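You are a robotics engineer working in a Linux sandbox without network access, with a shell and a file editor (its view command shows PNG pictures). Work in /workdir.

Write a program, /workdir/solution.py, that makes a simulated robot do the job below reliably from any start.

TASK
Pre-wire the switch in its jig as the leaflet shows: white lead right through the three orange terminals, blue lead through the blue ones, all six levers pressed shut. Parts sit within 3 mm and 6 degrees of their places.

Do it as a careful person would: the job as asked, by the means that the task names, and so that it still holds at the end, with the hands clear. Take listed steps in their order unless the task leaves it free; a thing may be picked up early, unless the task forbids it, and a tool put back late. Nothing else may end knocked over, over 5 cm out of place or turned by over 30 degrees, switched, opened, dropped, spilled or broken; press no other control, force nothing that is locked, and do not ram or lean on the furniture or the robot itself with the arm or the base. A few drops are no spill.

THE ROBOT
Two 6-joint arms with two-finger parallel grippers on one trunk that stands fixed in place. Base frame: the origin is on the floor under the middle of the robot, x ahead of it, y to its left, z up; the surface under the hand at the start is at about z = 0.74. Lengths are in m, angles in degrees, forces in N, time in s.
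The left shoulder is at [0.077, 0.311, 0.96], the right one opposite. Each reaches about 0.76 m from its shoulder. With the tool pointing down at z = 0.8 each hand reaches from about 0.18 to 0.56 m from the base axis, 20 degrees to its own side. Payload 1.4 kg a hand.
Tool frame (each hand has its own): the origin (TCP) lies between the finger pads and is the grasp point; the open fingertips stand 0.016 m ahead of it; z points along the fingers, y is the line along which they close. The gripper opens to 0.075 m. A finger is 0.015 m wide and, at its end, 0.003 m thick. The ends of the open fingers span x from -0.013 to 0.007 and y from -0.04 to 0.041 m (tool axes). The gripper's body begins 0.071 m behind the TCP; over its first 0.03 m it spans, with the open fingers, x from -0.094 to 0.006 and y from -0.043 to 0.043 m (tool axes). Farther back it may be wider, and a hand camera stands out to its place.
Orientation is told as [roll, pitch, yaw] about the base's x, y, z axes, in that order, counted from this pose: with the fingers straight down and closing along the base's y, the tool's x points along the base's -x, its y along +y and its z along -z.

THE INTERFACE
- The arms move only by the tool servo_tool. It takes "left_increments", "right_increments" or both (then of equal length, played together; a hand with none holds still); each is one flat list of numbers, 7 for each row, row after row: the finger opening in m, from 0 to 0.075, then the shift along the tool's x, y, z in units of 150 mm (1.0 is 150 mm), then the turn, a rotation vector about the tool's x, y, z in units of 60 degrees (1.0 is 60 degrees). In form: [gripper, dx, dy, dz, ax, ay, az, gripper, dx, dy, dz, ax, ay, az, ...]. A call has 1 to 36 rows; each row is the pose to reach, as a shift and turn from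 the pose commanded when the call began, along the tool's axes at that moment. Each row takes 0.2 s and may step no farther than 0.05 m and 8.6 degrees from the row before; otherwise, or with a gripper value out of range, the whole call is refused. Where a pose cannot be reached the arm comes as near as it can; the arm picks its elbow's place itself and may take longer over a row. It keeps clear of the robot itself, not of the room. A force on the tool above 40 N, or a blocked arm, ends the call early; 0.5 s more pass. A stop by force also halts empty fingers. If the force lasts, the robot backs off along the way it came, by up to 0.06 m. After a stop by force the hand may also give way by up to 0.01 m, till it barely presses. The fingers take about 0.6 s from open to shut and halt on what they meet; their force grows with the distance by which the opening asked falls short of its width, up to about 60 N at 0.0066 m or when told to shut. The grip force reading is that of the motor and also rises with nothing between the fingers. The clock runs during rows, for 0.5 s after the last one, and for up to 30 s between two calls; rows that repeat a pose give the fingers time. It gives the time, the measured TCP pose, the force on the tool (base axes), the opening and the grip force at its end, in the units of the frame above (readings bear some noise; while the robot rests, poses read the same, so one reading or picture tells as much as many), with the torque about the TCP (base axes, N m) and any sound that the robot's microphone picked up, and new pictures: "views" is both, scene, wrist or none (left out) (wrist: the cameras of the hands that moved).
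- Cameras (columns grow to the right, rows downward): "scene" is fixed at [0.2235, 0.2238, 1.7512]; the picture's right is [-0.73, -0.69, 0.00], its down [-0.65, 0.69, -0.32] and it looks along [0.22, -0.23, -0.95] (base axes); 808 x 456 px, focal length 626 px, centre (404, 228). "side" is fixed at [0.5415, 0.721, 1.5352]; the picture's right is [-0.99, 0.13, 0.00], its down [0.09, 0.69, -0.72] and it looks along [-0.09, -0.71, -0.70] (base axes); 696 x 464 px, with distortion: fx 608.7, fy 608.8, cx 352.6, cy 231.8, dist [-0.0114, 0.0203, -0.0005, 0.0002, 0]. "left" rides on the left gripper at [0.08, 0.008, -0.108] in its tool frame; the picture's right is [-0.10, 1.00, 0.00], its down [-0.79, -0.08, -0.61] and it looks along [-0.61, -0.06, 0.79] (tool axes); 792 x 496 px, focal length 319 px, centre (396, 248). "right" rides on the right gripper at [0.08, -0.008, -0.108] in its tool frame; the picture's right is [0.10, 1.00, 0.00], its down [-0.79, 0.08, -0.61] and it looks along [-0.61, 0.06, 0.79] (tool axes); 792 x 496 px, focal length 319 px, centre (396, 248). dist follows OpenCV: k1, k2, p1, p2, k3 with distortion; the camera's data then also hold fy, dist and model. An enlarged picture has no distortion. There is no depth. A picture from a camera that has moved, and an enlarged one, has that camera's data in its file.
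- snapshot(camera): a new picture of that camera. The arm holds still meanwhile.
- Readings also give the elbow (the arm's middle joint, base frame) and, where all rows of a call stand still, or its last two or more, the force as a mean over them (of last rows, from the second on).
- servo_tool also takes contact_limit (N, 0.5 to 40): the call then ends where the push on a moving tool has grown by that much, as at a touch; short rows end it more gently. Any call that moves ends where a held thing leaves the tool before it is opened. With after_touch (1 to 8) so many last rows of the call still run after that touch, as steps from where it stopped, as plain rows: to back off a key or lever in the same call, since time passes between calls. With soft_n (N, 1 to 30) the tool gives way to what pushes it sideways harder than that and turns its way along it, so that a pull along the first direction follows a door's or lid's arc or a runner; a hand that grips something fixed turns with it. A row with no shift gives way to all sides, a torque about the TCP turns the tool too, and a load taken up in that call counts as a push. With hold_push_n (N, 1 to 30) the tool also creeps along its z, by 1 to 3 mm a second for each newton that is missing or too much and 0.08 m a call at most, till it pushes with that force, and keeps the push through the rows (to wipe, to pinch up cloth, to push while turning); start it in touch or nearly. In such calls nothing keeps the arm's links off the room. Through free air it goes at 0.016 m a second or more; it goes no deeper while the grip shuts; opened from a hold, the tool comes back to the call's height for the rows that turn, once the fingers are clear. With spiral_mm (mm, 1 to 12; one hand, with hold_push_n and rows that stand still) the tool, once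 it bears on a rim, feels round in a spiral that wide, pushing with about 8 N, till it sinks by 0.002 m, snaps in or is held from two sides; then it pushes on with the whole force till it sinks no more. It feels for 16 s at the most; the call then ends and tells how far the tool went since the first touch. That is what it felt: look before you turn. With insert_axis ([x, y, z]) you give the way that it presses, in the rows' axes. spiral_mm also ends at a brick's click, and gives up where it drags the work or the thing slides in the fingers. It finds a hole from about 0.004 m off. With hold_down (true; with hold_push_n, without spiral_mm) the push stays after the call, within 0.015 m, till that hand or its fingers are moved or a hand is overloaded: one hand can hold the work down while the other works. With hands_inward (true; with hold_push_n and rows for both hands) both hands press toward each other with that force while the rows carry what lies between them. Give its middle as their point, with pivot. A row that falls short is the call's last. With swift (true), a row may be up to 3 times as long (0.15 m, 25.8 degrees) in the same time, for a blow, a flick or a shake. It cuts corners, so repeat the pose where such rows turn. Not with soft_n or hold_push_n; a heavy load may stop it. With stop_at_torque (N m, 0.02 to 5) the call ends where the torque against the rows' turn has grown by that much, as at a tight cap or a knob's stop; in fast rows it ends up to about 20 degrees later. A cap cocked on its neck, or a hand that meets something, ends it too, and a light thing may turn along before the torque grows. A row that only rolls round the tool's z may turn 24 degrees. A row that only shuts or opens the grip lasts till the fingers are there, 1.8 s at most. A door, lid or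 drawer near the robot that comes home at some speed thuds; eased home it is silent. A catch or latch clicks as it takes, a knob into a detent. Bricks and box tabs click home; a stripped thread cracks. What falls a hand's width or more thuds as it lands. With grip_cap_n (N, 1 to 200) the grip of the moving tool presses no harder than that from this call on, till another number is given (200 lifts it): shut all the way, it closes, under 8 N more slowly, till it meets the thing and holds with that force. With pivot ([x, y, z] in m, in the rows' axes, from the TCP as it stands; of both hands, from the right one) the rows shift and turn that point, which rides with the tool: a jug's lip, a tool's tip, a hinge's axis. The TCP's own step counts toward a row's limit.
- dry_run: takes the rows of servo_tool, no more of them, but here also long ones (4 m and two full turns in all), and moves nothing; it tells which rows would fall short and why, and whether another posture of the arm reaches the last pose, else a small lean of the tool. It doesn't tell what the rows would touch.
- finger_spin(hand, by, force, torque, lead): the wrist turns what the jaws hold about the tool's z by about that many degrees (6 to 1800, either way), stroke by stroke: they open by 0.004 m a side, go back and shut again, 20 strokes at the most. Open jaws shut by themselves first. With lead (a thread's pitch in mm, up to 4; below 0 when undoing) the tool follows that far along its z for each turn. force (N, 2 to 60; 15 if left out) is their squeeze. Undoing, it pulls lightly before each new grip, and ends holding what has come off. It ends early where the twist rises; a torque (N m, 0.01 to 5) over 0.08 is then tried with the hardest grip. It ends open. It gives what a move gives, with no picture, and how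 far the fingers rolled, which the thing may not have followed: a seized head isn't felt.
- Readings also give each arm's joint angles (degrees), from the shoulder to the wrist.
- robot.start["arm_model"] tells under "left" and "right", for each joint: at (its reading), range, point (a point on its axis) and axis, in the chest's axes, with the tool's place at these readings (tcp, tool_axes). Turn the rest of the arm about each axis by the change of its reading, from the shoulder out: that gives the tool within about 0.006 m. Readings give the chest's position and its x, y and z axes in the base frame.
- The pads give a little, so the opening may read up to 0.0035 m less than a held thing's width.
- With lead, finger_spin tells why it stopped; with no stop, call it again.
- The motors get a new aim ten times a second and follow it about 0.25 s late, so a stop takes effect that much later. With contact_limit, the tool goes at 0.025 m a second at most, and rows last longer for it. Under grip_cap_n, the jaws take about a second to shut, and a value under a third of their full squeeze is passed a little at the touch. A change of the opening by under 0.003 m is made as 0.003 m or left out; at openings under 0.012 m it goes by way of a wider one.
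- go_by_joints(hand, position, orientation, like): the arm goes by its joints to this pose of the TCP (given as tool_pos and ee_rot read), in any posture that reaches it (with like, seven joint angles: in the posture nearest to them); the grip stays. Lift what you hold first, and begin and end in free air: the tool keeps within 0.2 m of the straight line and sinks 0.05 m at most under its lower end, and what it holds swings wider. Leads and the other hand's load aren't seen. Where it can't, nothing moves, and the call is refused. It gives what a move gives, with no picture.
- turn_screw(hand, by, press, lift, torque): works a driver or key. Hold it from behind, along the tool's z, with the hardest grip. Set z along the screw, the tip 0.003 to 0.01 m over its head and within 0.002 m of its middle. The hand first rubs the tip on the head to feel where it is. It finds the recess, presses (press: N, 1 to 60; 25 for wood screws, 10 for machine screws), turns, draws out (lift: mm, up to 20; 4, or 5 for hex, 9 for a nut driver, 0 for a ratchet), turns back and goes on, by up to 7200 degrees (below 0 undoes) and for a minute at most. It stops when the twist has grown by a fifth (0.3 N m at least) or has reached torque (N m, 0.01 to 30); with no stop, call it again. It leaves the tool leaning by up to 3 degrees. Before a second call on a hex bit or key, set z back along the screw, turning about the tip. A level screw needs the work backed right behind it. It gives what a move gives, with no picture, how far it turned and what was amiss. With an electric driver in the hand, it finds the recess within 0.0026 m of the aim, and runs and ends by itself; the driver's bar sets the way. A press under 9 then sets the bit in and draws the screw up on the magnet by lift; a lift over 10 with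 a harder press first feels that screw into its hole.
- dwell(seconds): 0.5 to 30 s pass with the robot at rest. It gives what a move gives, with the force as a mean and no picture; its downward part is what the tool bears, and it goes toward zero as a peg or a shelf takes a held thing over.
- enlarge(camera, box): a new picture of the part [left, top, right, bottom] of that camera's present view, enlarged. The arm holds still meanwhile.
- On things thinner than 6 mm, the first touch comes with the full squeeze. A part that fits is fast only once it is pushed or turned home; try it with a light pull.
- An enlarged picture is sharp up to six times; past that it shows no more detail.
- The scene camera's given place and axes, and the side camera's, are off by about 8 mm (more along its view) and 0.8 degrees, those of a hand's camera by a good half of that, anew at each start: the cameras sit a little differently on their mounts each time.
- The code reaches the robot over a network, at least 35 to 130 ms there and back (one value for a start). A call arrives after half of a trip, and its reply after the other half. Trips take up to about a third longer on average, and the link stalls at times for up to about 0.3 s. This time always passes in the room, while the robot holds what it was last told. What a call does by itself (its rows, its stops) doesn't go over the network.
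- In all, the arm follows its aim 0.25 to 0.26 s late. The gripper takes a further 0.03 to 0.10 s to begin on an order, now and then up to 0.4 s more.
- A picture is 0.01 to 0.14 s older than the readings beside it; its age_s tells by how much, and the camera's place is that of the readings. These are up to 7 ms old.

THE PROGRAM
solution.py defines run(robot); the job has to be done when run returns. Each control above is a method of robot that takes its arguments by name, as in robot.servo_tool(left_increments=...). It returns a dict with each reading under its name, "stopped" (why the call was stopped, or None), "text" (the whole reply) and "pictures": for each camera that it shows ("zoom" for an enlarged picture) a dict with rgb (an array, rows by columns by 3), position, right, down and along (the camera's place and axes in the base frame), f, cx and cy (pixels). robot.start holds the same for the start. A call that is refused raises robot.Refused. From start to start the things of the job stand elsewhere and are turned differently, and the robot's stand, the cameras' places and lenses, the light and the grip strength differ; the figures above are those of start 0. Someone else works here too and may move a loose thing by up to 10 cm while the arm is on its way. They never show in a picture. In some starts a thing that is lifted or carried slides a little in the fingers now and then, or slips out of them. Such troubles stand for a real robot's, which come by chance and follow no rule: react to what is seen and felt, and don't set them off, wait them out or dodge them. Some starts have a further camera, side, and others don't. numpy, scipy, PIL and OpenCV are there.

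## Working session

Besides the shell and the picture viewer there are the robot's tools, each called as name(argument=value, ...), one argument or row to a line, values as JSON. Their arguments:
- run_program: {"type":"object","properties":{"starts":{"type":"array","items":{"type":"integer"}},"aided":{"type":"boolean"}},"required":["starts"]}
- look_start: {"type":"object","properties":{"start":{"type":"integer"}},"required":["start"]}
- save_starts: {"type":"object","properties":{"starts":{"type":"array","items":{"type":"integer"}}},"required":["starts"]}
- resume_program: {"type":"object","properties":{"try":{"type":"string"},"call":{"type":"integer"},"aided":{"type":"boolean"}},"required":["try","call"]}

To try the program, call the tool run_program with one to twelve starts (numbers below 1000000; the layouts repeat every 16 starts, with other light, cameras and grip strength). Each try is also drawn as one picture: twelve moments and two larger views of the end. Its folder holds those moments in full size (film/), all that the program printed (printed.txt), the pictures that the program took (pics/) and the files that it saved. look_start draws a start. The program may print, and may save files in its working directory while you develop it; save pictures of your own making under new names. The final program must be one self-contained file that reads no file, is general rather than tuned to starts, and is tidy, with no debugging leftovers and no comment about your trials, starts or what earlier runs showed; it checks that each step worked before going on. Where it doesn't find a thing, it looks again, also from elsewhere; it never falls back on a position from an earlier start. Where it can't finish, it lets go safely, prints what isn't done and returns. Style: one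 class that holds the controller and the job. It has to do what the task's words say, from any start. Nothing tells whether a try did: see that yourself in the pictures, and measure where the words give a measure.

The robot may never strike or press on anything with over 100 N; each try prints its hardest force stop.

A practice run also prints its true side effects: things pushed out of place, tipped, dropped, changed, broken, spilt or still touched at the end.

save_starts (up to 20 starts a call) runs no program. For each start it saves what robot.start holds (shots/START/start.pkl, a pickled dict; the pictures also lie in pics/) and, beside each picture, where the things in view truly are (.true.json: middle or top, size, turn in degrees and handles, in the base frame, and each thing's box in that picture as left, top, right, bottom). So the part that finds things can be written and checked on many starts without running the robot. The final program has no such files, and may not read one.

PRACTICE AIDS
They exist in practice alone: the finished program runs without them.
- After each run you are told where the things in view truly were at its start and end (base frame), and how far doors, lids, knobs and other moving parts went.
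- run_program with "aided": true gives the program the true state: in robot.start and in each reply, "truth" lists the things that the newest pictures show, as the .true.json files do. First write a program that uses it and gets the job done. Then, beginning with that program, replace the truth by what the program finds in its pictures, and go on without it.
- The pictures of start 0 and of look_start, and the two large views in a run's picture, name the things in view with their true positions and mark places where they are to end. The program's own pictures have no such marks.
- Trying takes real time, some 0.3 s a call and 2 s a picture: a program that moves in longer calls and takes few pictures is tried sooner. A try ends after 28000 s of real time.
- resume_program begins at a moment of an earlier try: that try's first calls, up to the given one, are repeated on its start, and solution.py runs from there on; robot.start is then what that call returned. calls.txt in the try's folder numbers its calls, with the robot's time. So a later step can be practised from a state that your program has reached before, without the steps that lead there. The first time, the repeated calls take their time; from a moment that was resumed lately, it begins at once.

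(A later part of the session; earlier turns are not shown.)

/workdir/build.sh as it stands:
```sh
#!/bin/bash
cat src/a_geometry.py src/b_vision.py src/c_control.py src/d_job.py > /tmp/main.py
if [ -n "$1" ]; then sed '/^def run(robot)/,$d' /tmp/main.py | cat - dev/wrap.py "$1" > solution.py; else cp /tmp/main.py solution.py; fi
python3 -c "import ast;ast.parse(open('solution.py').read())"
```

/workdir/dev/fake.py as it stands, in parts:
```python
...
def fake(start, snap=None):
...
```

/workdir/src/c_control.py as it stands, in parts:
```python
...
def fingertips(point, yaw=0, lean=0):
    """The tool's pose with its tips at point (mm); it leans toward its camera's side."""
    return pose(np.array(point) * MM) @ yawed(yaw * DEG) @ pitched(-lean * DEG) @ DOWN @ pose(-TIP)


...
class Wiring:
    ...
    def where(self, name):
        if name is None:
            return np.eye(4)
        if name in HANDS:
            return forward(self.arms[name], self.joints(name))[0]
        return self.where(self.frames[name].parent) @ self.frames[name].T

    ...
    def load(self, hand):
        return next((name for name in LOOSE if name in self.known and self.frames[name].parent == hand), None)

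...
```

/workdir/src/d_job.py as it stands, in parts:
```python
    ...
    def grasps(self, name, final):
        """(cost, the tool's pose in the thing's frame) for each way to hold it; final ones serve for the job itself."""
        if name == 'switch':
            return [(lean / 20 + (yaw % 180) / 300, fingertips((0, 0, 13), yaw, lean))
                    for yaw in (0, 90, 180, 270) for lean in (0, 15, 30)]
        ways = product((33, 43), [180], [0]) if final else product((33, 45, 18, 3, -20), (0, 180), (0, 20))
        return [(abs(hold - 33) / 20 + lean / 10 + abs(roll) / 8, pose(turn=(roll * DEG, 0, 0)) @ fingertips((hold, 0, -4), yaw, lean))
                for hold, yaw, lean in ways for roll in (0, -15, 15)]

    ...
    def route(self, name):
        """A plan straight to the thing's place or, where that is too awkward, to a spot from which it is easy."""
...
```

```bash
cd /workdir && cat src/b_vision.py; cat dev/wrap.py dev/stage.py dev/full.py dev/fake.py dev/sum.sh dev/show.sh dev/verdict.py; cat /tmp/d.py
```

```text
# ---------------------------------------------------------------- pictures

def bench_colour(rgb, usual=(112, 130, 118)):
    """The colour of the green bench in this picture, if enough of it shows."""
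    some = cv2.blur(rgb, (3, 3))[::3, ::3].reshape(-1, 3) + 4.
    red, blue = np.log(some[:, 0] / some[:, 1]), np.log(some[:, 2] / some[:, 1])
    green = (red + blue < -.14) & (-.45 < red) & (red < -.02) & (-.35 < blue) & (blue < .12) & (some[:, 1] > 50)
    return np.median(some[green], 0) if green.mean() > 0.03 else np.array(usual, float)


def project(view, points):
    local = carry(inv(view.T), points)
    return local[..., :2] / np.maximum(local[..., 2:], 0.01) * view.f + view.centre


def paint_odds(view, rgb):
    """For each colour in rgb, the probability of each paint."""
    logs = np.log((rgb + 4) / view.bench)
    traits = np.stack([logs[..., 0] - logs[..., 1], logs[..., 2] - logs[..., 1], logs[..., 1]], -1)
    miss = (traits[..., None, :] - PAINTS[:, :3]) / PAINTS[:, 3:]
    odds = (1 + (miss ** 2).sum(-1) / 6) ** -4.5 / PAINTS[:, 3:].prod(1)
    return odds / odds.sum(-1, keepdims=True)


def sample(view, pixels):
    return cv2.remap(view.rgb, pixels.astype(np.float32), None, cv2.INTER_LINEAR, borderMode=cv2.BORDER_REPLICATE)


def cast(things, eye, points):
    """Where (1 is at the point) and on what paint the rays from eye through the points first meet a thing."""
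    nearest, paints = np.full(len(points), np.inf), np.full(len(points), BENCH)
    for shape, T in things:
        origin, rays = carry(inv(T), eye), (points - eye) @ T[:3, :3]
        for faces, paint in zip(shape.planes, shape.paints):
            rate = faces[:, :3] @ rays.T
            at = -(faces[:, :3] @ origin + faces[:, 3])[:, None] / np.where(rate == 0, 1e-12, rate)
            enter, leave = np.where(rate < 0, at, -np.inf).max(0), np.where(rate >= 0, at, np.inf).min(0)
            hit = (enter < leave) & (enter > 0) & (enter < nearest)
            nearest[hit], paints[hit] = enter[hit], paint
    return nearest, paints


def outline(view, shape, T, others):
    """The edge points of the shape that this view should show between two paints."""
    eye, points = view.T[:3, 3], carry(T, shape.points)
    rays, pixels, normals = points - eye, project(view, points), shape.normals @ T[:3, :3].T
    rim = np.einsum('nkj,nj->nk', normals, rays).prod(1) < 0
    index = np.nonzero(rim & (pixels > 3).all(1) & (pixels < np.array(view.rgb.shape[1::-1]) - 4).all(1))[0]
    points, rays = points[index], rays[index]
    out = np.cross(rays, shape.tangents[index] @ T[:3, :3].T)
    out *= (np.sign((out * normals[index].sum(1)).sum(1)) / norm(out, axis=1))[:, None]
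    things, depth = [(shape, T), *others], norm(rays, axis=1)
    at_inner, inner = cast(things, eye, points - out * 0.01 * MM)
    at_outer, outer = cast(things, eye, points + out * 0.3 * MM)
    keep = (inner == shape.edge_paints[index]) & (inner != outer)
    keep &= (at_inner > 1 - 1.5 * MM / depth) & (at_outer > 1 - 3 * MM / depth)
    across = out[keep] @ view.T[:3, :2]
    return Record(points=shape.points[index[keep]], pixels=pixels[index[keep]], inner=inner[keep], outer=outer[keep],
                  across=across / norm(across, axis=1, keepdims=True))


def match(view, edge, reach):
    """How far across the outline (pixels) the picture shows each of its edges, and how surely (0 to 1)."""
    steps, rows = np.arange(-reach - 4, reach + 5), np.arange(len(edge.pixels))
    grid = edge.pixels[:, None] + steps[:, None] * edge.across[:, None]
    rgb = sum(sample(view, grid + k * edge.across[:, None, ::-1] * [1.2, -1.2]) for k in (-1, 0, 1)) / 3
    odds = uniform_filter1d(paint_odds(view, rgb), 3, axis=1)
    inner, outer = odds[rows, :, edge.inner], odds[rows, :, edge.outer]
    outer = outer + (1 - inner - outer) * np.where(edge.outer == BENCH, .4, .1)[:, None]
    likely = np.sqrt((inner[:, 1:-7] + .003) * (outer[:, 7:-1] + .003))
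    slope = norm(rgb[:, 2:] - rgb[:, :-2], axis=2)
    best = (likely * np.sqrt(slope[:, 3:-3]) * np.exp(-.5 * (steps[4:-4] / reach) ** 2)).argmax(1)
    peak = best + 2 + np.argmax([slope[rows, best + k] for k in (2, 3, 4)], 0)
    before, top, after = (slope[rows, peak + k] for k in (-1, 0, 1))
    nudge = np.clip((before - after) / (2 * np.minimum(before - 2 * top + after, -1e-3)), -.7, .7)
    return steps[peak + 1] + nudge, np.clip(likely[rows, best] * 2 - .3, 0, 1) * np.clip(top / 20, 0, 1)


def fit(view, shape, T, others, spread, start=None):
    """Lays the shape over the picture. T is the expected pose and spread its covariance; start is a better guess."""
    expected, hold = T, inv(spread)
    scale = view.f / norm(T[:3, 3] - view.T[:3, 3])
    doubt = np.sqrt(np.diag(spread)[:3].max()) + 0.04 * np.sqrt(np.diag(spread)[4:].max())
    reach = np.clip(2.5 * doubt, 3 * MM, 8 * MM) * scale
    if start is not None:
        T, reach = start, 4 * MM * scale
    for reach in [int(r) for r in reach / 2. ** np.arange(5) if r > 4] + [3, 3]:
        edge = outline(view, shape, T, others)
        if len(edge.pixels) < 12:
            return Record(T=expected, share=0, count=0, outlined=False)
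        offset, sure = match(view, edge, reach)
        seen = edge.pixels + offset[:, None] * edge.across
        for width in np.maximum(reach / np.array([1, 2, 3, 4]), 1):
            M = inv(view.T) @ T
            local = carry(M, edge.points)
            miss = ((seen - project(view, carry(T, edge.points))) * edge.across).sum(1)
            pull = np.c_[edge.across, -(edge.across * local[:, :2]).sum(1) / local[:, 2]] * view.f / local[:, 2:]
            J = np.c_[pull @ M[:3, :3], np.cross(edge.points, pull @ M[:3, :3])]
            weight = sure / (1 + (miss / width) ** 2) ** 2 / (2 * width) ** 2
            info = J.T @ (J * weight[:, None])
            step = solve(info + hold, J.T @ (weight * miss) - hold @ twist(inv(expected) @ T))
            T = T @ pose(step[:3], step[3:])
    good = (sure > .3) & (np.abs(miss) < max(1.5, 0.35 * MM * scale))
    return Record(T=T, info=info, share=good.mean(), count=good.sum(), outlined=True)


def guess(view, shape, T, others, spread):
    """Of many poses drawn round T with this covariance, the one whose outline shows best."""
    edge, random = outline(view, shape, T, others), np.random.default_rng(0)
    some, scale = slice(None, None, len(edge.points) // 100 + 1), MM * view.f / norm(T[:3, 3] - view.T[:3, 3])
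    odds = cv2.GaussianBlur(paint_odds(view, view.rgb[::2, ::2]).astype(np.float32), (0, 0), max(scale / 3, .5))
    draws = np.zeros((1, 6))
    for shrink in (1, .4, .2, .1):
        draws = np.resize(draws[:30], (3000, 6)) + random.multivariate_normal(np.zeros(6), spread, 3000) * shrink
        points = edge.points[some] @ Rotation.from_rotvec(draws[:, 3:]).as_matrix().transpose(0, 2, 1) + draws[:, None, :3]
        pixels = project(view, carry(T, points)) + np.multiply.outer([-1, 2.5], edge.across[some] * scale)[:, None]
        column, row = np.moveaxis(np.clip(pixels / 2 + .5, 0, np.array(odds.shape[1::-1]) - 1).astype(int), -1, 0)
        inside, outside = odds[row, column, edge.inner[some]]
        draws = draws[np.argsort((outside - inside).sum(1) + .3 * (draws @ inv(spread) * draws).sum(1))]
    return T @ pose(*draws[0].reshape(2, 3))


def lengthwise(view, shape, T, others):
    """The slide or end-for-end turn after which a lead fitted at T shows its colours clearly better, if any."""
    eye, xs = view.T[:3, 3], np.arange(-130, 130.1, .5) * MM
    points = carry(T, box(xs, [0], [0]))
    aside = np.cross(points - eye, T[:3, 0])
    aside *= 3.5 * MM / norm(aside, axis=1, keepdims=True)
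    pixels = project(view, np.array([points, points - aside, points + aside]))
    odds = paint_odds(view, sample(view, pixels))
    shown = ((pixels > 0) & (pixels < view.rgb.shape[1::-1])).all((0, 2))
    shown &= cast(others, eye, points)[0] > 1 - 2 * MM / norm(points - eye, axis=1)
    bare = (odds[0] * odds[1:]).sum(-1).max(0)
    shifts, ways = np.array(list(product(xs[np.abs(xs) < 0.07], (1, -1)))).T
    along, score = (xs - shifts[:, None]) * ways[:, None], 10 * ways - np.abs(shifts) / 0.004
    for corners, paint in zip(shape.corners, shape.paints):
        covered = (along > corners[:, 0].min()) & (along < corners[:, 0].max())
        score += covered @ (np.log((odds[0, :, paint] + .1) / (bare + .1)) * shown)
    best = score.argmax()
    if score[best] < score[(ways > 0) & (np.abs(shifts) < 1.1 * MM)].max() + 12:
        return None
    return pose((shifts[best], 0, 0)) @ yawed(np.pi * (ways[best] < 0))


def overhead(view, middle, cells, cell):
    """The picture spread on a level grid round middle: the grid's points and the odds of each paint there."""
    x, y = np.meshgrid(*(np.arange(-n, n + 1) * cell for n in cells))
    grid = np.dstack([x, y, 0 * x]) + middle
    pixels = project(view, grid)
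    inside = ((pixels > 0) & (pixels < view.rgb.shape[1::-1])).all(-1, keepdims=True)
    return grid, np.where(inside, paint_odds(view, sample(view, pixels)), 1 / len(PAINTS)).astype(np.float32)


def search(view, shape, T, reach, turns, cell=2 * MM, count=3):
    """The poses, slid by up to reach and turned about the vertical from T, where the shape's paints fit best."""
    eye, origin = view.T[:3, 3], T[:3, 3]
    level = np.mean([carry(T, V)[:, 2].max() for V in shape.corners])
    half = int(norm(np.vstack(shape.corners), axis=1).max() / cell * 1.25) + 6
    cells = np.ceil(np.broadcast_to(reach, 2) / cell).astype(int)
    odds = cv2.GaussianBlur(overhead(view, np.r_[origin[:2], level], cells + half, cell)[1], (0, 0), .7)
    poses, scores = [pose(origin) @ yawed(a) @ pose(-origin) @ T for a in turns], []
    for Q in poses:
        drawn = np.zeros((2 * half + 1,) * 2, np.uint8)
        for V, paint in sorted(zip([carry(Q, V) for V in shape.corners], shape.paints), key=lambda s: s[0][:, 2].max()):
            flat = eye[:2] + (V[:, :2] - eye[:2]) * (level - eye[2]) / (V[:, 2:] - eye[2])
            hull = cv2.convexHull((((flat - origin[:2]) / cell + half) * 16).astype(np.int32))
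            cv2.fillConvexPoly(drawn, hull, paint, cv2.LINE_8, 4)
        ring = (cv2.dilate(drawn, np.ones((9, 9))) > 0) & (cv2.dilate(drawn, np.ones((3, 3))) == 0)
        layers = [(odds[..., p].copy(), drawn == p) for p in np.unique(drawn)[1:]] + [(1 - odds[..., shape.paints[0]], ring)]
        means = [cv2.matchTemplate(layer, (mask / mask.sum()).astype(np.float32), cv2.TM_CCORR) for layer, mask in layers]
        scores.append(np.mean(np.log(np.clip(means + means[-1:] * 2, 0, 1) + .02), 0))
    best, turn, found = np.max(scores, 0), np.argmax(scores, 0), []
    for _ in range(count):
        row, column = np.unravel_index(best.argmax(), best.shape)
        found.append(pose(np.r_[(np.array([column, row]) - cells) * cell, 0]) @ poses[turn[row, column]])
        cv2.circle(best, (int(column), int(row)), int(0.02 / cell), -9, -1)
    return found


import time, pickle, sys
np.set_printoptions(precision=2, suppress=True, linewidth=200)
U = np.repeat([1000, 1 / DEG], 3)
class Dbg(Wiring):
    verbose = False
    def __init__(self, robot):
        self.n = 0; self.lines = []; self.truth = {}; self.log = []
        super().__init__(robot); self.reading = robot.start; self.keep(robot.start)
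    def keep(self, r):
        for t in r.get('truth', []): self.truth[t['name']] = t
    def say(self, *a):
        self.lines.append('%6.1f ' % self.reading['time_s'] + ' '.join(str(x) for x in a))
    def flush(self):
        open('dbg.txt', 'w').write('\n'.join(self.lines) + '\n'); pickle.dump(self.log, open('views.pkl', 'wb'))
    def picture(self, camera, about=None, margin=0.015):
        rb = self.robot; me = self
        class P:
            def __getattr__(s, k):
                def f(**kw):
                    r = getattr(rb, k)(**kw); me.keep(r); me.pic = list(r['pictures'].values())[0]; return r
                return f
        self.robot = P()
        try: v = super().picture(camera, about, margin)
        finally: self.robot = rb
        self.n += 1; v.n = self.n; v.im = v.rgb.astype(np.uint8).copy(); v.png = cv2.imencode('.jpg', self.pic['rgb'][:, :, ::-1], [1, 95])[1]
        cv2.imwrite('v%03d.jpg' % v.n, v.im[:, :, ::-1]); return v
    def snap(self):
        return dict(T={n: self.where(n) for n in self.frames}, P=self.covariance.copy(), levers=dict(self.levers), opening={h: a.opening for h, a in self.arms.items()},
                    q={h: a.q.copy() for h, a in self.arms.items()}, parent={n: f.parent for n, f in self.frames.items()}, truth=dict(self.truth), known=set(self.known))
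    def update(self, view, name, starts, least):
        T0 = inv(self.where(view.camera)) @ self.where(name); before = self.snap(); t = time.time()
        S = self.doubt(view.camera, name)[1]
        ok = super().update(view, name, starts, least); f = self.last_fit
        Tc = before['T'][view.camera]; d = twist(inv(Tc @ T0) @ f.T)
        self.say('v%d' % view.n, view.camera, name, 'OK' if ok else 'FAIL', 'share %.2f n %d' % (f.share, f.count), 'inn', d * U, 'sig', np.sqrt(np.diag(S)) * U, 'chi %.1f' % np.sqrt(d @ solve(S, d)))
        v = Record(**vars(view)); v.T = Tc
        e = outline(v, self.shape(name), f.T, [(self.shape(n), before['T'][n]) for n in self.frames if n != name and (n in self.known or n in HANDS)])
        if len(e.pixels):
            off, w = match(v, e, 3)
            for p, o, k in zip(e.pixels, off, w):
                cv2.circle(view.im, tuple((p * 16).round().astype(int)), 16, (0, 255, 0) if k > .3 and abs(o) < 1.5 else (255, 0, 255) if k > .3 else (255, 0, 0), -1, cv2.LINE_AA, 4)
        cv2.imwrite('v%03d.jpg' % view.n, view.im[:, :, ::-1])
        self.log.append(dict(n=view.n, png=view.png, f=view.f, centre=view.centre, bench=view.bench, camera=view.camera, name=name, ok=ok, share=f.share, before=before, after=self.snap(), S=S, fit=f.T, starts=starts))
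        return ok
    def displace(self, name, step):
        self.say('SLIDE', name, round(step[0, 3] * 1000, 1), 'flip' if step[0, 0] < 0 else ''); super().displace(name, step)
    def best_fit(self, *a):
        self.last_fit = super().best_fit(*a); return self.last_fit
    def read_levers(self, view):
        super().read_levers(view); t = self.truth
        tr = [t.get('%s %s terminal lever' % ({19.5: 'first', 0: 'second', -19.5: 'third'}[x], 'orange' if s > 0 else 'blue'), {}).get('now') for s, x in LEVERS]
        bad = any(a is not None and abs(a - b) > 10 for a, b in zip(tr, self.levers.values()))
        self.say('LEVERS', 'WRONG' if bad else 'ok', view.camera, list(self.levers.values()), tr)
    def note(self, reply):
        super().note(reply); self.keep(reply)
        extra = [k for k in reply if not (k.startswith('stop') or k.startswith('left') or k.startswith('right') or k.startswith('chest') or k in ('time_s', 'text', 'truth', 'pictures', 'stopped'))]
        odd = [l for l in reply['text'].split('\n') if not (l.startswith(('left_', 'right_', 'chest', 'time_s', 'stops so')) or 'joints allow' in l)]
        if odd: self.say('REPLY', odd)
    def report(self, tag, hand, path, **k):
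        arm = self.arms[hand]; goal = forward(arm, path[-1])[0]; T = self.where(hand)
        if self.verbose: self.say('  ' + tag, hand, len(path), 'to', goal[:3, 3] * 1000, 'err', (T[:3, 3] - goal[:3, 3]) * 1000, 'dq', (self.joints(hand) - path[-1]) / DEG, 'F', self.reading[hand + '_contact_force'], 'w', round(arm.opening * 1000, 1), k or '')
    def follow(self, hand, path, *a, **options):
        r = super().follow(hand, path, *a, **options); self.report('follow', hand, path, **options); return r
    def tell(self, name):
        key = {'switch': 'lever-terminal switch', 'white': 'white bridge lead', 'blue': 'blue bridge lead'}[name]
        T = self.where(name); t = self.truth.get(key)
        self.say('TELL', name, carry(T, (0, 0, .014 if name == 'switch' else 0)) * 1000, 'yaw %.1f' % (heading(T) / DEG), 'truth', t and (t['centre'], t['yaw'], t['tilt']), *self.rel(name, key))
    def rel(self, name, key):
        if name == 'switch' or key not in self.truth: return ()
        s = self.truth['lever-terminal switch']; S = pose(s['centre']) @ yawed(s['yaw'] * DEG) @ pose((0, 0, -.014))
        return 'in switch: est', self.seen_from('switch', name)[:3, 3] * 1000, 'true', carry(inv(S), self.truth[key]['centre']) * 1000
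    def attempt(self, action):
        f = getattr(action, 'func', action); self.say('STEP', f.__name__, getattr(action, 'args', ''))
        def logged():
            try: action()
            except (Mishap, self.robot.Refused) as e: self.say('MISHAP', e); raise
        return super().attempt(logged)
    def watch(self, name, *a, **k):
        ok = super().watch(name, *a, **k); self.say('TIP', self.tip(name), *(self.rel(name, name + ' bridge lead') if self.truth else ())); return ok
    def feed(self, name, hand, home, aim):
        before = self.tip(name); ok = super().feed(name, hand, home, aim); self.say('FEED', ok, aim, 'from', before, 'to', self.tip(name)); return ok
    def route(self, name):
        t = time.time(); p = super().route(name); self.say('ROUTE', name, p.hand, 'final' if p.final else 'detour', '%.1f' % p.cost, 'took %.1f' % (time.time() - t)); return p
    def plan_levers(self, side):
        p = super().plan_levers(side); self.say('PLAN', p); return p
    def find(self, name, near):
        self.say('FIND', name, near); super().find(name, near)
        if name in LOOSE: self.tell(name)
    def press(self, hand, lever, *a):
        self.say('PRESS', lever); super().press(hand, lever, *a)
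    def push(self, hand, *a):
        self.say('DOWN', twist(inv(self.where('switch')) @ self.where(hand) @ pose(TIP))[:3] * 1000, 'w %.1f' % (self.arms[hand].opening * 1000)); super().push(hand, *a)
        if self.truth:
            self.look(hand, 'switch'); s = self.truth['lever-terminal switch']
            self.say('ST', [round(k['now']) for n, k in sorted(self.truth.items()) if 'terminal lever' in n], s['centre'], 'tilt', s['tilt'])
class X(Dbg):
    def __init__(self, robot):
        super().__init__(robot)
        self.rng = np.random.default_rng(int(abs(sum(robot.start['left_joint angles']) * 1000 + robot.start['right_tool_pos'][0] * 1e4)))
        self.stage = {n: self.rng.choice(k) for n, k in STAGES.items()}; self.say('STAGED', self.stage)
    def due(self, hand, kind):
        name = self.load(hand)
        if name and self.stage.get(name) == kind: self.stage[name] = None; return True
    def drop(self, hand):
        self.say('STAGED drop', self.load(hand), self.where(self.load(hand))[:3, 3] * 1000)
        self.fingers(hand, min(self.arms[hand].opening + .01, WIDE)); self.robot.dwell(seconds=1)
        if self.load(hand) in SIDES and self.inside(self.load(hand), -3): self.move(hand, backed(self.where(hand), .012))
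        self.fingers(hand, 0); raise Mishap('staged')
    def lift(self, name, hand):
        if self.due(hand, 'lift'): self.move(hand, raised(self.where(hand), self.rng.uniform(.01, .04))); self.drop(hand)
        super().lift(name, hand)
    def travel(self, hand, goal):
        if self.due(hand, 'way'):
            path = self.path_over(hand, goal, LOW_Z); self.follow(hand, path[:int(len(path) * self.rng.uniform(.3, .8)) + 1], False); self.drop(hand)
        super().travel(hand, goal)
        if self.due(hand, 'end'): self.drop(hand)
    def settle(self, hand, *a):
        if self.due(hand, 'low'): self.drop(hand)
        super().settle(hand, *a)
    def watch(self, name, hand, *a):
        ok = super().watch(name, hand, *a); d = self.tip(name)[0]
        if -8 < d < 3 and self.due(hand, 'mouth') or d > 6 and self.due(hand, 'in') or d > 22 and self.due(hand, 'deep'): self.drop(hand)
        return ok
def run(robot):
    w = X(robot)
    try: w.work()
    finally: w.flush()
STAGES = {'switch': ['way', 'end', 'low', 'none'], 'white': ['lift', 'way', 'end', 'mouth', 'in'], 'blue': ['lift', 'way', 'end', 'mouth', 'in', 'deep']}
def run(robot):
    w = Dbg(robot)
    try: w.work()
    finally: w.flush()
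import pickle, sys
exec(''.join(open('/workdir/src/' + f).read() for f in ('a_geometry.py', 'b_vision.py', 'c_control.py', 'd_job.py')))
np.set_printoptions(precision=2, suppress=True, linewidth=200)
def fake(start, snap=None):
    w = Wiring(Record(start=pickle.load(open('/workdir/shots/%d/start.pkl' % start, 'rb'))))
    if snap:
        for n, T in snap['T'].items():
            if n in THINGS: w.enter(n, None, T, np.zeros(6))
            if 'stand' in n: w.frames[n].T = T
        w.known = set(snap['known']) | {'switch'}
    return w
#!/bin/bash
for r in "$@"; do echo "== $r $(tail -1 $r/calls.txt)"; grep -a "MISHAP\|SLIDE\|FIND\|FAIL\|WRONG\|FEED False\|detour\|STAGED\|out of reach" $r/dbg.txt | sed 's/ inn .*//' | cut -c1-${W:-130} | head -${N:-14}; done
#!/bin/bash
pat=$1; shift
for r in "$@"; do echo == $r; grep -a "$pat" $r/dbg.txt | sed 's/TELL white.*in switch/   /;s/TELL blue.*in switch/   /' | cut -c1-${W:-170}; done
exec(open('/workdir/dev/off.py').read())
for run in sys.argv[1:]:
    tr = load(run)[-1]['after']['truth']; s = tr['lever-terminal switch']; S = pose(s['centre']) @ yawed(s['yaw'] * DEG)
    print(run[5:], s['centre'], s['yaw'], s['tilt'], *[carry(inv(S), tr[n + ' bridge lead']['centre']) * 1000 for n in SIDES], [round(t['now']) for n, t in tr.items() if 'terminal lever' in n])
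exec(open('/workdir/dev/fake.py').read())
e = [e for e in pickle.load(open('runs/038_start113/views.pkl', 'rb')) if e['n'] == 21][0]
w = fake(113, e['after']); S = w.where('switch'); print(S)
for hand in HANDS:
  arm = w.arms[hand]
  for yaw in (0, 90, 180, 270):
    for lean in (-15, 0, 15, 30, 45):
        T = S @ fingertips((0, 0, 13), yaw, lean); lim = arm.limits; arm.limits = lim + [-9, 9]
        q, r = posture(arm, T), posture(arm, raised(T, .05)); arm.limits = lim
        if q is not None and (yaw in (0, 180) or lean == 0): print(hand, yaw, lean, q / DEG, None if r is None else r / DEG, w.effort(hand, 'switch', T))
```

```bash
cd /workdir && python3 - <<'E'
import re
p='src/d_job.py'; s=open(p).read()
s=s.replace("""            return [(lean / 20 + (yaw % 180) / 300, fingertips((0, 0, 13), yaw, lean))
                    for yaw in (0, 90, 180, 270) for lean in (0, 15, 30)]""","""            return [(abs(lean) / 20 + (yaw % 180) / 300 + (not 0 <= lean <= 30), fingertips((0, 0, 13), yaw, lean))
                    for yaw in (0, 90, 180, 270) for lean in (0, 15, 30, 45, -15)]""")
open(p,'w').write(s)
E
cat > /tmp/d2.py <<'E'
exec(open('/workdir/dev/fake.py').read())
e = [e for e in pickle.load(open('runs/038_start113/views.pkl', 'rb')) if e['n'] == 21][0]
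w = fake(113, e['after']); S = w.where('switch'); print(S, w.where('jig'))
import time; t=time.time()
p = w.route('switch'); print(p.hand, p.cost, p.final, p.grasp, time.time()-t)
E
python3 /tmp/d2.py; ls runs | tail -5
```

```text
[[-0.98  0.06  0.2   0.57]
 [-0.05 -1.    0.01  0.02]
 [ 0.2   0.    0.98  0.75]
 [ 0.    0.    0.    1.  ]] [[ 0.    1.    0.    0.48]
 [-1.    0.    0.   -0.05]
 [ 0.   -0.    1.    0.74]
 [ 0.    0.    0.    1.  ]]
right 3.719256075663871 True [[ 0.71 -0.   -0.71  0.01]
 [-0.   -1.    0.   -0.  ]
 [-0.71  0.   -0.71  0.03]
 [ 0.    0.    0.    1.  ]] 0.10655093193054199
038_start112
038_start113
038_start114
039_start0
040_start0
```

```bash
cd /workdir && ./build.sh dev/stage.py
```

```text
(no output)
```

run_program(
  starts=[113,114],
  aided=true,
)

```text
start 113: the program ran to its end; ended at 556 s after 335 calls; force stops 0; side effects: none; picture: runs/042_start113/film.png
truly, at the start (base frame, m): lever-terminal switch middle [0.557, 0.097, 0.754], turned -2.0 degrees; white bridge lead middle [0.452, -0.24, 0.765], turned -90.0 degrees; blue bridge lead middle [0.408, -0.24, 0.765], turned -90.0 degrees; grey bell push module middle [0.42, 0.34, 0.757], turned -90.0 degrees; white socket module middle [0.42, 0.285, 0.757], turned -90.0 degrees; red pigtail middle [0.511, 0.334, 0.788], turned -90.0 degrees; brown pigtail middle [0.512, 0.302, 0.788], turned -90.0 degrees; cream switch module middle [0.42, 0.23, 0.757], turned -90.0 degrees; white pigtail middle [0.512, 0.268, 0.788], turned -90.0 degrees; blue pigtail middle [0.547, 0.333, 0.788], turned -90.0 degrees; green pigtail middle [0.547, 0.3, 0.788], turned -90.0 degrees; black pigtail middle [0.548, 0.268, 0.788], turned -90.0 degrees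; white face plate middle [0.44, 0.655, 0.757], turned -90.0 degrees; yellow pigtail middle [0.548, 0.236, 0.788], turned -90.0 degrees; third blue terminal lever middle [0.537, 0.088, 0.776], turned to 60.0 degrees (shut 0.0, open 60.0); second blue terminal lever middle [0.556, 0.087, 0.776], turned to 60.0 degrees (shut 0.0, open 60.0)
truly, at the end (base frame, m): lever-terminal switch middle [0.476, -0.05, 0.772], turned -90.0 degrees; white bridge lead middle [0.486, -0.08, 0.781], turned -91.0 degrees; blue bridge lead middle [0.464, -0.08, 0.781], turned -91.0 degrees; grey bell push module middle [0.42, 0.34, 0.757], turned -90.0 degrees; white socket module middle [0.42, 0.285, 0.757], turned -90.0 degrees; red pigtail middle [0.511, 0.334, 0.788], turned -90.0 degrees; white face plate middle [0.44, 0.655, 0.757], turned -90.0 degrees; cream switch module middle [0.42, 0.23, 0.757], turned -90.0 degrees; first blue terminal lever middle [0.462, -0.069, 0.787], turned to 0.0 degrees (shut 0.0, open 60.0); brown pigtail middle [0.512, 0.302, 0.788], turned -90.0 degrees; second blue terminal lever middle [0.462, -0.05, 0.787], turned to 0.0 degrees (shut 0.0, open 60.0); first orange terminal lever middle [0.489, -0.069, 0.787], turned to -0.0 degrees (shut 0.0, open 60.0); white pigtail middle [0.512, 0.268, 0.788], turned -90.0 degrees; blue pigtail middle [0.547, 0.333, 0.788], turned -90.0 degrees; third blue terminal lever middle [0.462, -0.03, 0.787], turned to 0.0 degrees (shut 0.0, open 60.0); second orange terminal lever middle [0.489, -0.05, 0.787], turned to -0.0 degrees (shut 0.0, open 60.0)
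truly, parts that move: third blue terminal lever turns from 0 (shut) to 60 (open) degrees: 60 at the start, 0 to 60 on the way, 0 at the end; second blue terminal lever turns from 0 (shut) to 60 (open) degrees: 60 at the start, 0 to 60 on the way, 0 at the end; third orange terminal lever turns from 0 (shut) to 60 (open) degrees: 60 at the start, 0 to 60 on the way, 0 at the end; second orange terminal lever turns from 0 (shut) to 60 (open) degrees: 60 at the start, 0 to 60 on the way, -0 at the end; first blue terminal lever turns from 0 (shut) to 60 (open) degrees: 60 at the start, 0 to 60 on the way, 0 at the end; first orange terminal lever turns from 0 (shut) to 60 (open) degrees: 60 at the start, 0 to 60 on the way, -0 at the end
Mishap: staged
Mishap: staged
Mishap: staged

start 114: the program ran to its end; ended at 1812 s after 1070 calls; force stops 0; side effects: none; picture: runs/042_start114/film.png
truly, at the start (base frame, m): lever-terminal switch middle [0.438, 0.061, 0.754], turned 129.0 degrees; white bridge lead middle [0.452, -0.29, 0.765], turned -90.0 degrees; blue bridge lead middle [0.408, -0.29, 0.765], turned -90.0 degrees; grey bell push module middle [0.42, 0.29, 0.757], turned -90.0 degrees; white socket module middle [0.42, 0.235, 0.757], turned -90.0 degrees; red pigtail middle [0.511, 0.284, 0.788], turned -90.0 degrees; cream switch module middle [0.42, 0.18, 0.757], turned -90.0 degrees; blue pigtail middle [0.547, 0.283, 0.788], turned -90.0 degrees; white face plate middle [0.44, 0.605, 0.757], turned -90.0 degrees; first blue terminal lever middle [0.433, 0.082, 0.776], turned to 60.0 degrees (shut 0.0, open 60.0); first orange terminal lever middle [0.418, 0.071, 0.776], turned to 60.0 degrees (shut 0.0, open 60.0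); second blue terminal lever middle [0.445, 0.067, 0.776], turned to 60.0 degrees (shut 0.0, open 60.0); second orange terminal lever middle [0.431, 0.055, 0.776], turned to 60.0 degrees (shut 0.0, open 60.0); third blue terminal lever middle [0.458, 0.052, 0.776], turned to 60.0 degrees (shut 0.0, open 60.0); third orange terminal lever middle [0.443, 0.04, 0.776], turned to 60.0 degrees (shut 0.0, open 60.0)
truly, at the end (base frame, m): lever-terminal switch middle [0.404, -0.062, 0.781], turned 143.0 degrees; white bridge lead middle [0.356, 0.01, 0.742], turned 127.0 degrees; blue bridge lead middle [0.408, -0.29, 0.765], turned -90.0 degrees; grey bell push module middle [0.42, 0.29, 0.757], turned -90.0 degrees; white face plate middle [0.44, 0.605, 0.757], turned -90.0 degrees; third orange terminal lever middle [0.432, -0.053, 0.792], turned to 60.0 degrees (shut 0.0, open 60.0); third blue terminal lever middle [0.435, -0.061, 0.776], turned to 60.0 degrees (shut 0.0, open 60.0); second orange terminal lever middle [0.418, -0.042, 0.783], turned to 60.0 degrees (shut 0.0, open 60.0); white socket module middle [0.42, 0.235, 0.757], turned -90.0 degrees; second blue terminal lever middle [0.421, -0.051, 0.767], turned to 60.0 degrees (shut 0.0, open 60.0); first orange terminal lever middle [0.404, -0.031, 0.775], turned to 60.0 degrees (shut 0.0, open 60.0); first blue terminal lever middle [0.407, -0.04, 0.759], turned to 60.0 degrees (shut 0.0, open 60.0); red pigtail middle [0.511, 0.284, 0.788], turned -90.0 degrees; brown pigtail middle [0.512, 0.252, 0.788], turned -90.0 degrees; cream switch module middle [0.42, 0.18, 0.757], turned -90.0 degrees; blue pigtail middle [0.547, 0.283, 0.788], turned -90.0 degrees
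truly, parts that move: first blue terminal lever turns from 0 (shut) to 60 (open) degrees: 60 at the start, 60 to 60 on the way, 60 at the end; first orange terminal lever turns from 0 (shut) to 60 (open) degrees: 60 at the start, 60 to 60 on the way, 60 at the end; second blue terminal lever turns from 0 (shut) to 60 (open) degrees: 60 at the start, 60 to 60 on the way, 60 at the end; second orange terminal lever turns from 0 (shut) to 60 (open) degrees: 60 at the start, 60 to 60 on the way, 60 at the end; third blue terminal lever turns from 0 (shut) to 60 (open) degrees: 60 at the start, 60 to 60 on the way, 60 at the end; third orange terminal lever turns from 0 (shut) to 60 (open) degrees: 60 at the start, 60 to 60 on the way, 60 at the end
Mishap: staged
Mishap: staged
Mishap: the switch is nowhere to be seen
Mishap: the switch is nowhere to be seen
Mishap: the switch is nowhere to be seen
Mishap: the switch is nowhere to be seen
Mishap: the switch is nowhere to be seen
Mishap: the switch is nowhere to be seen
Mishap: the switch is nowhere to be seen
Mishap: the switch is nowhere to be seen
Mishap: the switch is nowhere to be seen
Mishap: the switch is nowhere to be seen
Mishap: the switch is nowhere to be seen
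Mishap: the switch is nowhere to be seen
Mishap: the switch is nowhere to be seen
Mishap: the switch is nowhere to be seen
Mishap: the switch is nowhere to be seen
Mishap: the switch is nowhere to be seen
Mishap: the switch is nowhere to be seen
Mishap: the switch is nowhere to be seen
Mishap: the switch is nowhere to be seen
Mishap: the switch is nowhere to be seen
Not done: seat the switch in the jig
Not done: thread the white lead
Not done: shut the levers on the white lead
Not done: thread the blue lead
Not done: shut the levers on the blue lead
```

```bash
cd /workdir; N=30 dev/sum.sh runs/042_start113 runs/042_start114; grep -a "STEP\|STAGED\|MISHAP\|TELL\|ROUTE" runs/042_start114/dbg.txt | head -30 | cut -c1-200
```

```text
== runs/042_start113 335 556.1 s snapshot
   0.0 STAGED {'switch': np.str_('way'), 'white': np.str_('lift'), 'blue': np.str_('way')}
  56.2 STAGED drop switch [500.47  -8.29 791.52]
  60.3 MISHAP staged
  68.8 FIND switch [ 0.5  -0.01  0.79]
 154.3 STAGED drop white [ 453.1  -245.71  798.  ]
 158.2 MISHAP staged
 165.5 FIND white [ 0.45 -0.25  0.8 ]
 165.5 v39 scene camera white FAIL share 0.06 n 8
 165.5 v39 scene camera white FAIL share 0.04 n 8
 165.5 v39 scene camera white FAIL share 0.06 n 13
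 367.0 STAGED drop blue [ 461.54 -168.24  803.64]
 370.5 MISHAP staged
 377.6 FIND blue [ 0.46 -0.17  0.8 ]
 377.6 v85 scene camera blue FAIL share 0.00 n 0
 377.6 v85 scene camera blue FAIL share 0.01 n 2
 377.6 v85 scene camera blue FAIL share 0.05 n 10
== runs/042_start114 1070 1811.9 s servo_tool
   0.0 STAGED {'switch': np.str_('low'), 'white': np.str_('in'), 'blue': np.str_('way')}
  34.0 ROUTE switch left detour 5.0 took 1.1
  64.1 STAGED drop switch [359.1    1.35 756.9 ]
  68.8 MISHAP staged
  78.1 FIND switch [0.36 0.   0.76]
 179.6 STAGED drop white [ 488.2  -182.53  781.41]
 185.7 MISHAP staged
 198.8 FIND white [ 0.49 -0.18  0.79]
 198.8 SLIDE white 35.0 
 203.1 v49 right camera white FAIL share 0.09 n 19
 213.4 v50 left camera white FAIL share 0.10 n 21
 248.6 ROUTE white right detour 7.0 took 1.4
 280.3 v59 right camera jig FAIL share 0.28 n 43
 285.2 v60 scene camera switch FAIL share 0.00 n 0
 285.2 FIND switch [ 0.48 -0.11  0.76]
 362.1 MISHAP the switch is nowhere to be seen
 362.1 FIND switch [ 0.48 -0.11  0.76]
 437.7 MISHAP the switch is nowhere to be seen
 437.7 FIND switch [ 0.48 -0.11  0.76]
 513.9 MISHAP the switch is nowhere to be seen
 513.9 FIND switch [ 0.48 -0.11  0.76]
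 590.1 MISHAP the switch is nowhere to be seen
 590.1 FIND switch [ 0.48 -0.11  0.76]
 666.4 MISHAP the switch is nowhere to be seen
 666.4 FIND switch [ 0.48 -0.11  0.76]
 743.1 MISHAP the switch is nowhere to be seen
 743.1 FIND switch [ 0.48 -0.11  0.76]
 819.2 MISHAP the switch is nowhere to be seen
 819.2 FIND switch [ 0.48 -0.11  0.76]
 895.5 MISHAP the switch is nowhere to be seen
   0.0 STAGED {'switch': np.str_('low'), 'white': np.str_('in'), 'blue': np.str_('way')}
   0.0 STEP take_stock 
  34.0 STEP seat_switch 
  34.0 ROUTE switch left detour 5.0 took 1.1
  64.1 STAGED drop switch [359.1    1.35 756.9 ]
  68.8 MISHAP staged
  68.8 STEP take_stock 
  96.9 TELL switch [360.84   3.3  753.95] yaw 44.9 truth ([0.357, 0.012, 0.754], 45.0, 0)
  96.9 STEP seat_switch 
  96.9 ROUTE switch right final 0.0 took 0.0
 136.7 STEP take_stock 
 141.6 STEP thread ('white',)
 141.6 ROUTE white right final 0.0 took 0.1
 179.6 STAGED drop white [ 488.2  -182.53  781.41]
 185.7 MISHAP staged
 185.7 STEP take_stock 
 248.6 TELL white [ 488.04 -179.45  775.37] yaw -90.2 truth ([0.486, -0.174, 0.77], -90.0, 12) in switch: est [71.24 11.4  16.91] true [75. 11. 12.]
 248.6 STEP thread ('white',)
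 248.6 ROUTE white right detour 7.0 took 1.4
 280.3 STEP take_stock 
 362.1 MISHAP the switch is nowhere to be seen
 362.1 STEP take_stock 
 437.7 MISHAP the switch is nowhere to be seen
 437.7 STEP take_stock 
 513.9 MISHAP the switch is nowhere to be seen
 513.9 STEP take_stock 
 590.1 MISHAP the switch is nowhere to be seen
 590.1 STEP take_stock 
 666.4 MISHAP the switch is nowhere to be seen
 666.4 STEP take_stock 
```

View /workdir/runs/042_start114/film.png

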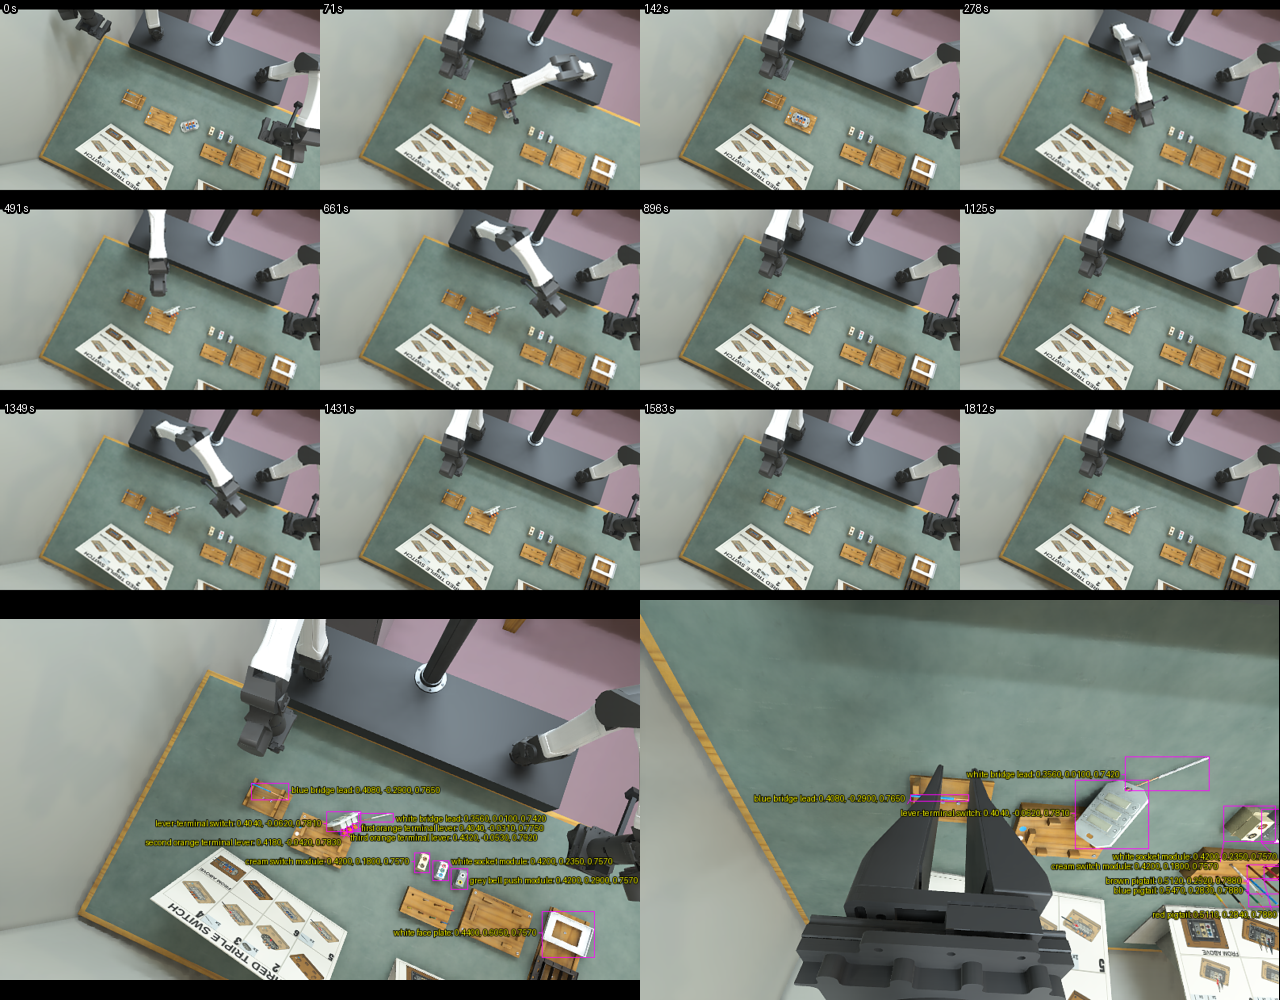

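```bash
cd /workdir && awk '$1>=175 && $1<=286' runs/042_start114/dbg.txt | cut -c1-230
```

```text
 177.2 v42 right camera jig OK share 0.80 n 169 inn [ 0.57  0.04  0.02  0.06 -0.09  0.  ] sig [1.69 1.05 1.52 0.28 0.33 0.25] chi 0.6
 177.2 v43 left camera jig OK share 0.83 n 434 inn [ 0.62  1.1  -0.44  0.    0.01  0.04] sig [1.22 2.24 1.58 0.17 0.2  0.19] chi 0.7
 177.2 v43 left camera switch OK share 0.88 n 300 inn [-0.25 -0.42  0.2   0.05  0.03  0.02] sig [0.63 2.1  1.14 0.19 0.17 0.19] chi 0.7
 177.2 v43 left camera white OK share 0.91 n 186 inn [ 0.68  1.18 -0.59 -0.   -0.02 -0.02] sig [ 7.17 13.34  5.96  0.21  0.35  0.69] chi 0.2
 177.2 TIP [-2.64 -0.07  0.56] in switch: est [88.04 10.94 23.07] true [88. 10. 23.]
 179.6 v44 right camera jig OK share 0.82 n 211 inn [-0.1  -0.1   0.29  0.06 -0.07 -0.03] sig [1.42 0.69 1.28 0.23 0.3  0.22] chi 0.8
 179.6 v45 left camera jig OK share 0.79 n 412 inn [ 0.46  1.05 -0.64 -0.01  0.03  0.04] sig [0.97 2.14 1.4  0.16 0.17 0.17] chi 0.7
 179.6 v45 left camera switch OK share 0.88 n 299 inn [-0.27 -1.39  0.28  0.11  0.06 -0.16] sig [1.18 2.09 1.16 0.35 0.34 0.35] chi 1.3
 179.6 v45 left camera white OK share 0.91 n 162 inn [ 0.97  1.82 -0.71  0.   -0.06 -0.08] sig [ 6.73 13.29  5.98  0.2   1.05  1.2 ] chi 0.2
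 179.6 TIP [11.48 -0.67  0.49] in switch: est [73.92 10.6  23.07] true [74. 11. 23.]
 179.6 STAGED drop white [ 488.2  -182.53  781.41]
 185.7 MISHAP staged
 185.7 STEP take_stock 
 198.8 v46 scene camera switch OK share 0.91 n 443 inn [-0.09 -0.54  1.83 -0.04  0.   -0.14] sig [0.39 0.64 7.16 0.27 0.25 0.27] chi 2.0
 198.8 LEVERS ok scene camera [60, 60, 60, 60, 60, 60] [60.0, 60.0, 60.0, 60.0, 60.0, 60.0]
 198.8 FIND white [ 0.49 -0.18  0.79]
 198.8 v48 scene camera white OK share 0.52 n 53 inn [-1.44  0.16  0.19 -0.    0.05  1.09] sig [3.04 0.73 6.99 0.22 1.51 1.51] chi 0.9
 198.8 SLIDE white 35.0 
 198.8 v48 scene camera white OK share 0.87 n 173 inn [-0.15  0.05 -0.03 -0.    0.05  0.15] sig [2.26 0.55 7.04 0.22 1.8  1.12] chi 0.2
 203.1 v49 right camera white FAIL share 0.09 n 19 inn [ 0.5  -2.   -2.37 -0.33  0.39 -0.02] sig [2.89 3.02 3.22 0.53 1.81 0.53] chi 0.8
 213.4 v50 left camera white FAIL share 0.10 n 21 inn [ 0.72 -2.46 -2.2  -0.2   0.49 -0.22] sig [4.02 4.06 4.97 0.48 1.85 0.58] chi 0.7
 223.7 v51 right camera white OK share 0.85 n 183 inn [ 1.27 -3.18 -4.6  -0.58  8.24 -2.69] sig [3.51 3.54 3.56 0.66 1.82 0.6 ] chi 6.2
 227.4 v52 scene camera white OK share 0.91 n 167 inn [-0.05  1.23 10.25 -0.    0.08 -1.1 ] sig [30.81 30.75 48.68  0.21 10.   10.01] chi 0.2
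 231.7 v53 right camera white OK share 0.92 n 202 inn [-1.53  6.1  11.45  0.11  9.55 -1.87] sig [ 5.18  7.91 20.65  0.47  9.87  0.9 ] chi 2.7
 241.9 v54 left camera white OK share 0.91 n 191 inn [ 2.74 -0.63 -2.83  0.05  1.31 -0.75] sig [7.36 9.16 9.68 0.65 1.   0.75] chi 1.8
 248.6 TELL white [ 488.04 -179.45  775.37] yaw -90.2 truth ([0.486, -0.174, 0.77], -90.0, 12) in switch: est [71.24 11.4  16.91] true [75. 11. 12.]
 248.6 v55 scene camera blue OK share 0.99 n 247 inn [-0.09  0.05  0.36  0.   -0.02 -0.  ] sig [ 9.14  5.86 44.11  0.21  0.72  0.18] chi 0.1
 248.6 STEP thread ('white',)
 248.6 ROUTE white right detour 7.0 took 1.4
 256.1 v57 right camera white OK share 0.88 n 177 inn [ 1.13  2.72 -1.25  0.15  0.01  1.46] sig [5.78 5.11 8.96 0.61 0.6  4.05] chi 0.7
 258.6 v58 right camera white OK share 0.84 n 169 inn [-0.47  0.07 -1.29 -0.02  0.05  0.03] sig [3.54 0.9  7.07 0.54 0.59 0.24] chi 0.3
 280.3 v59 right camera jig FAIL share 0.28 n 43 inn [-6.95  1.59  2.57  0.47  0.45  0.71] sig [4.43 3.84 4.1  0.64 0.62 0.65] chi 1.6
 280.3 v59 right camera white OK share 1.00 n 219 inn [ 4.78 -2.57  3.26 -0.14 -0.13 -6.97] sig [7.02 6.41 9.28 0.69 0.9  5.04] chi 1.6
 280.3 STEP take_stock 
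 285.2 v60 scene camera switch FAIL share 0.00 n 0 inn [ 0. -0.  0.  0.  0.  0.] sig [0.32 0.57 7.08 0.22 0.21 0.2 ] chi 0.0
 285.2 FIND switch [ 0.48 -0.11  0.76]
```

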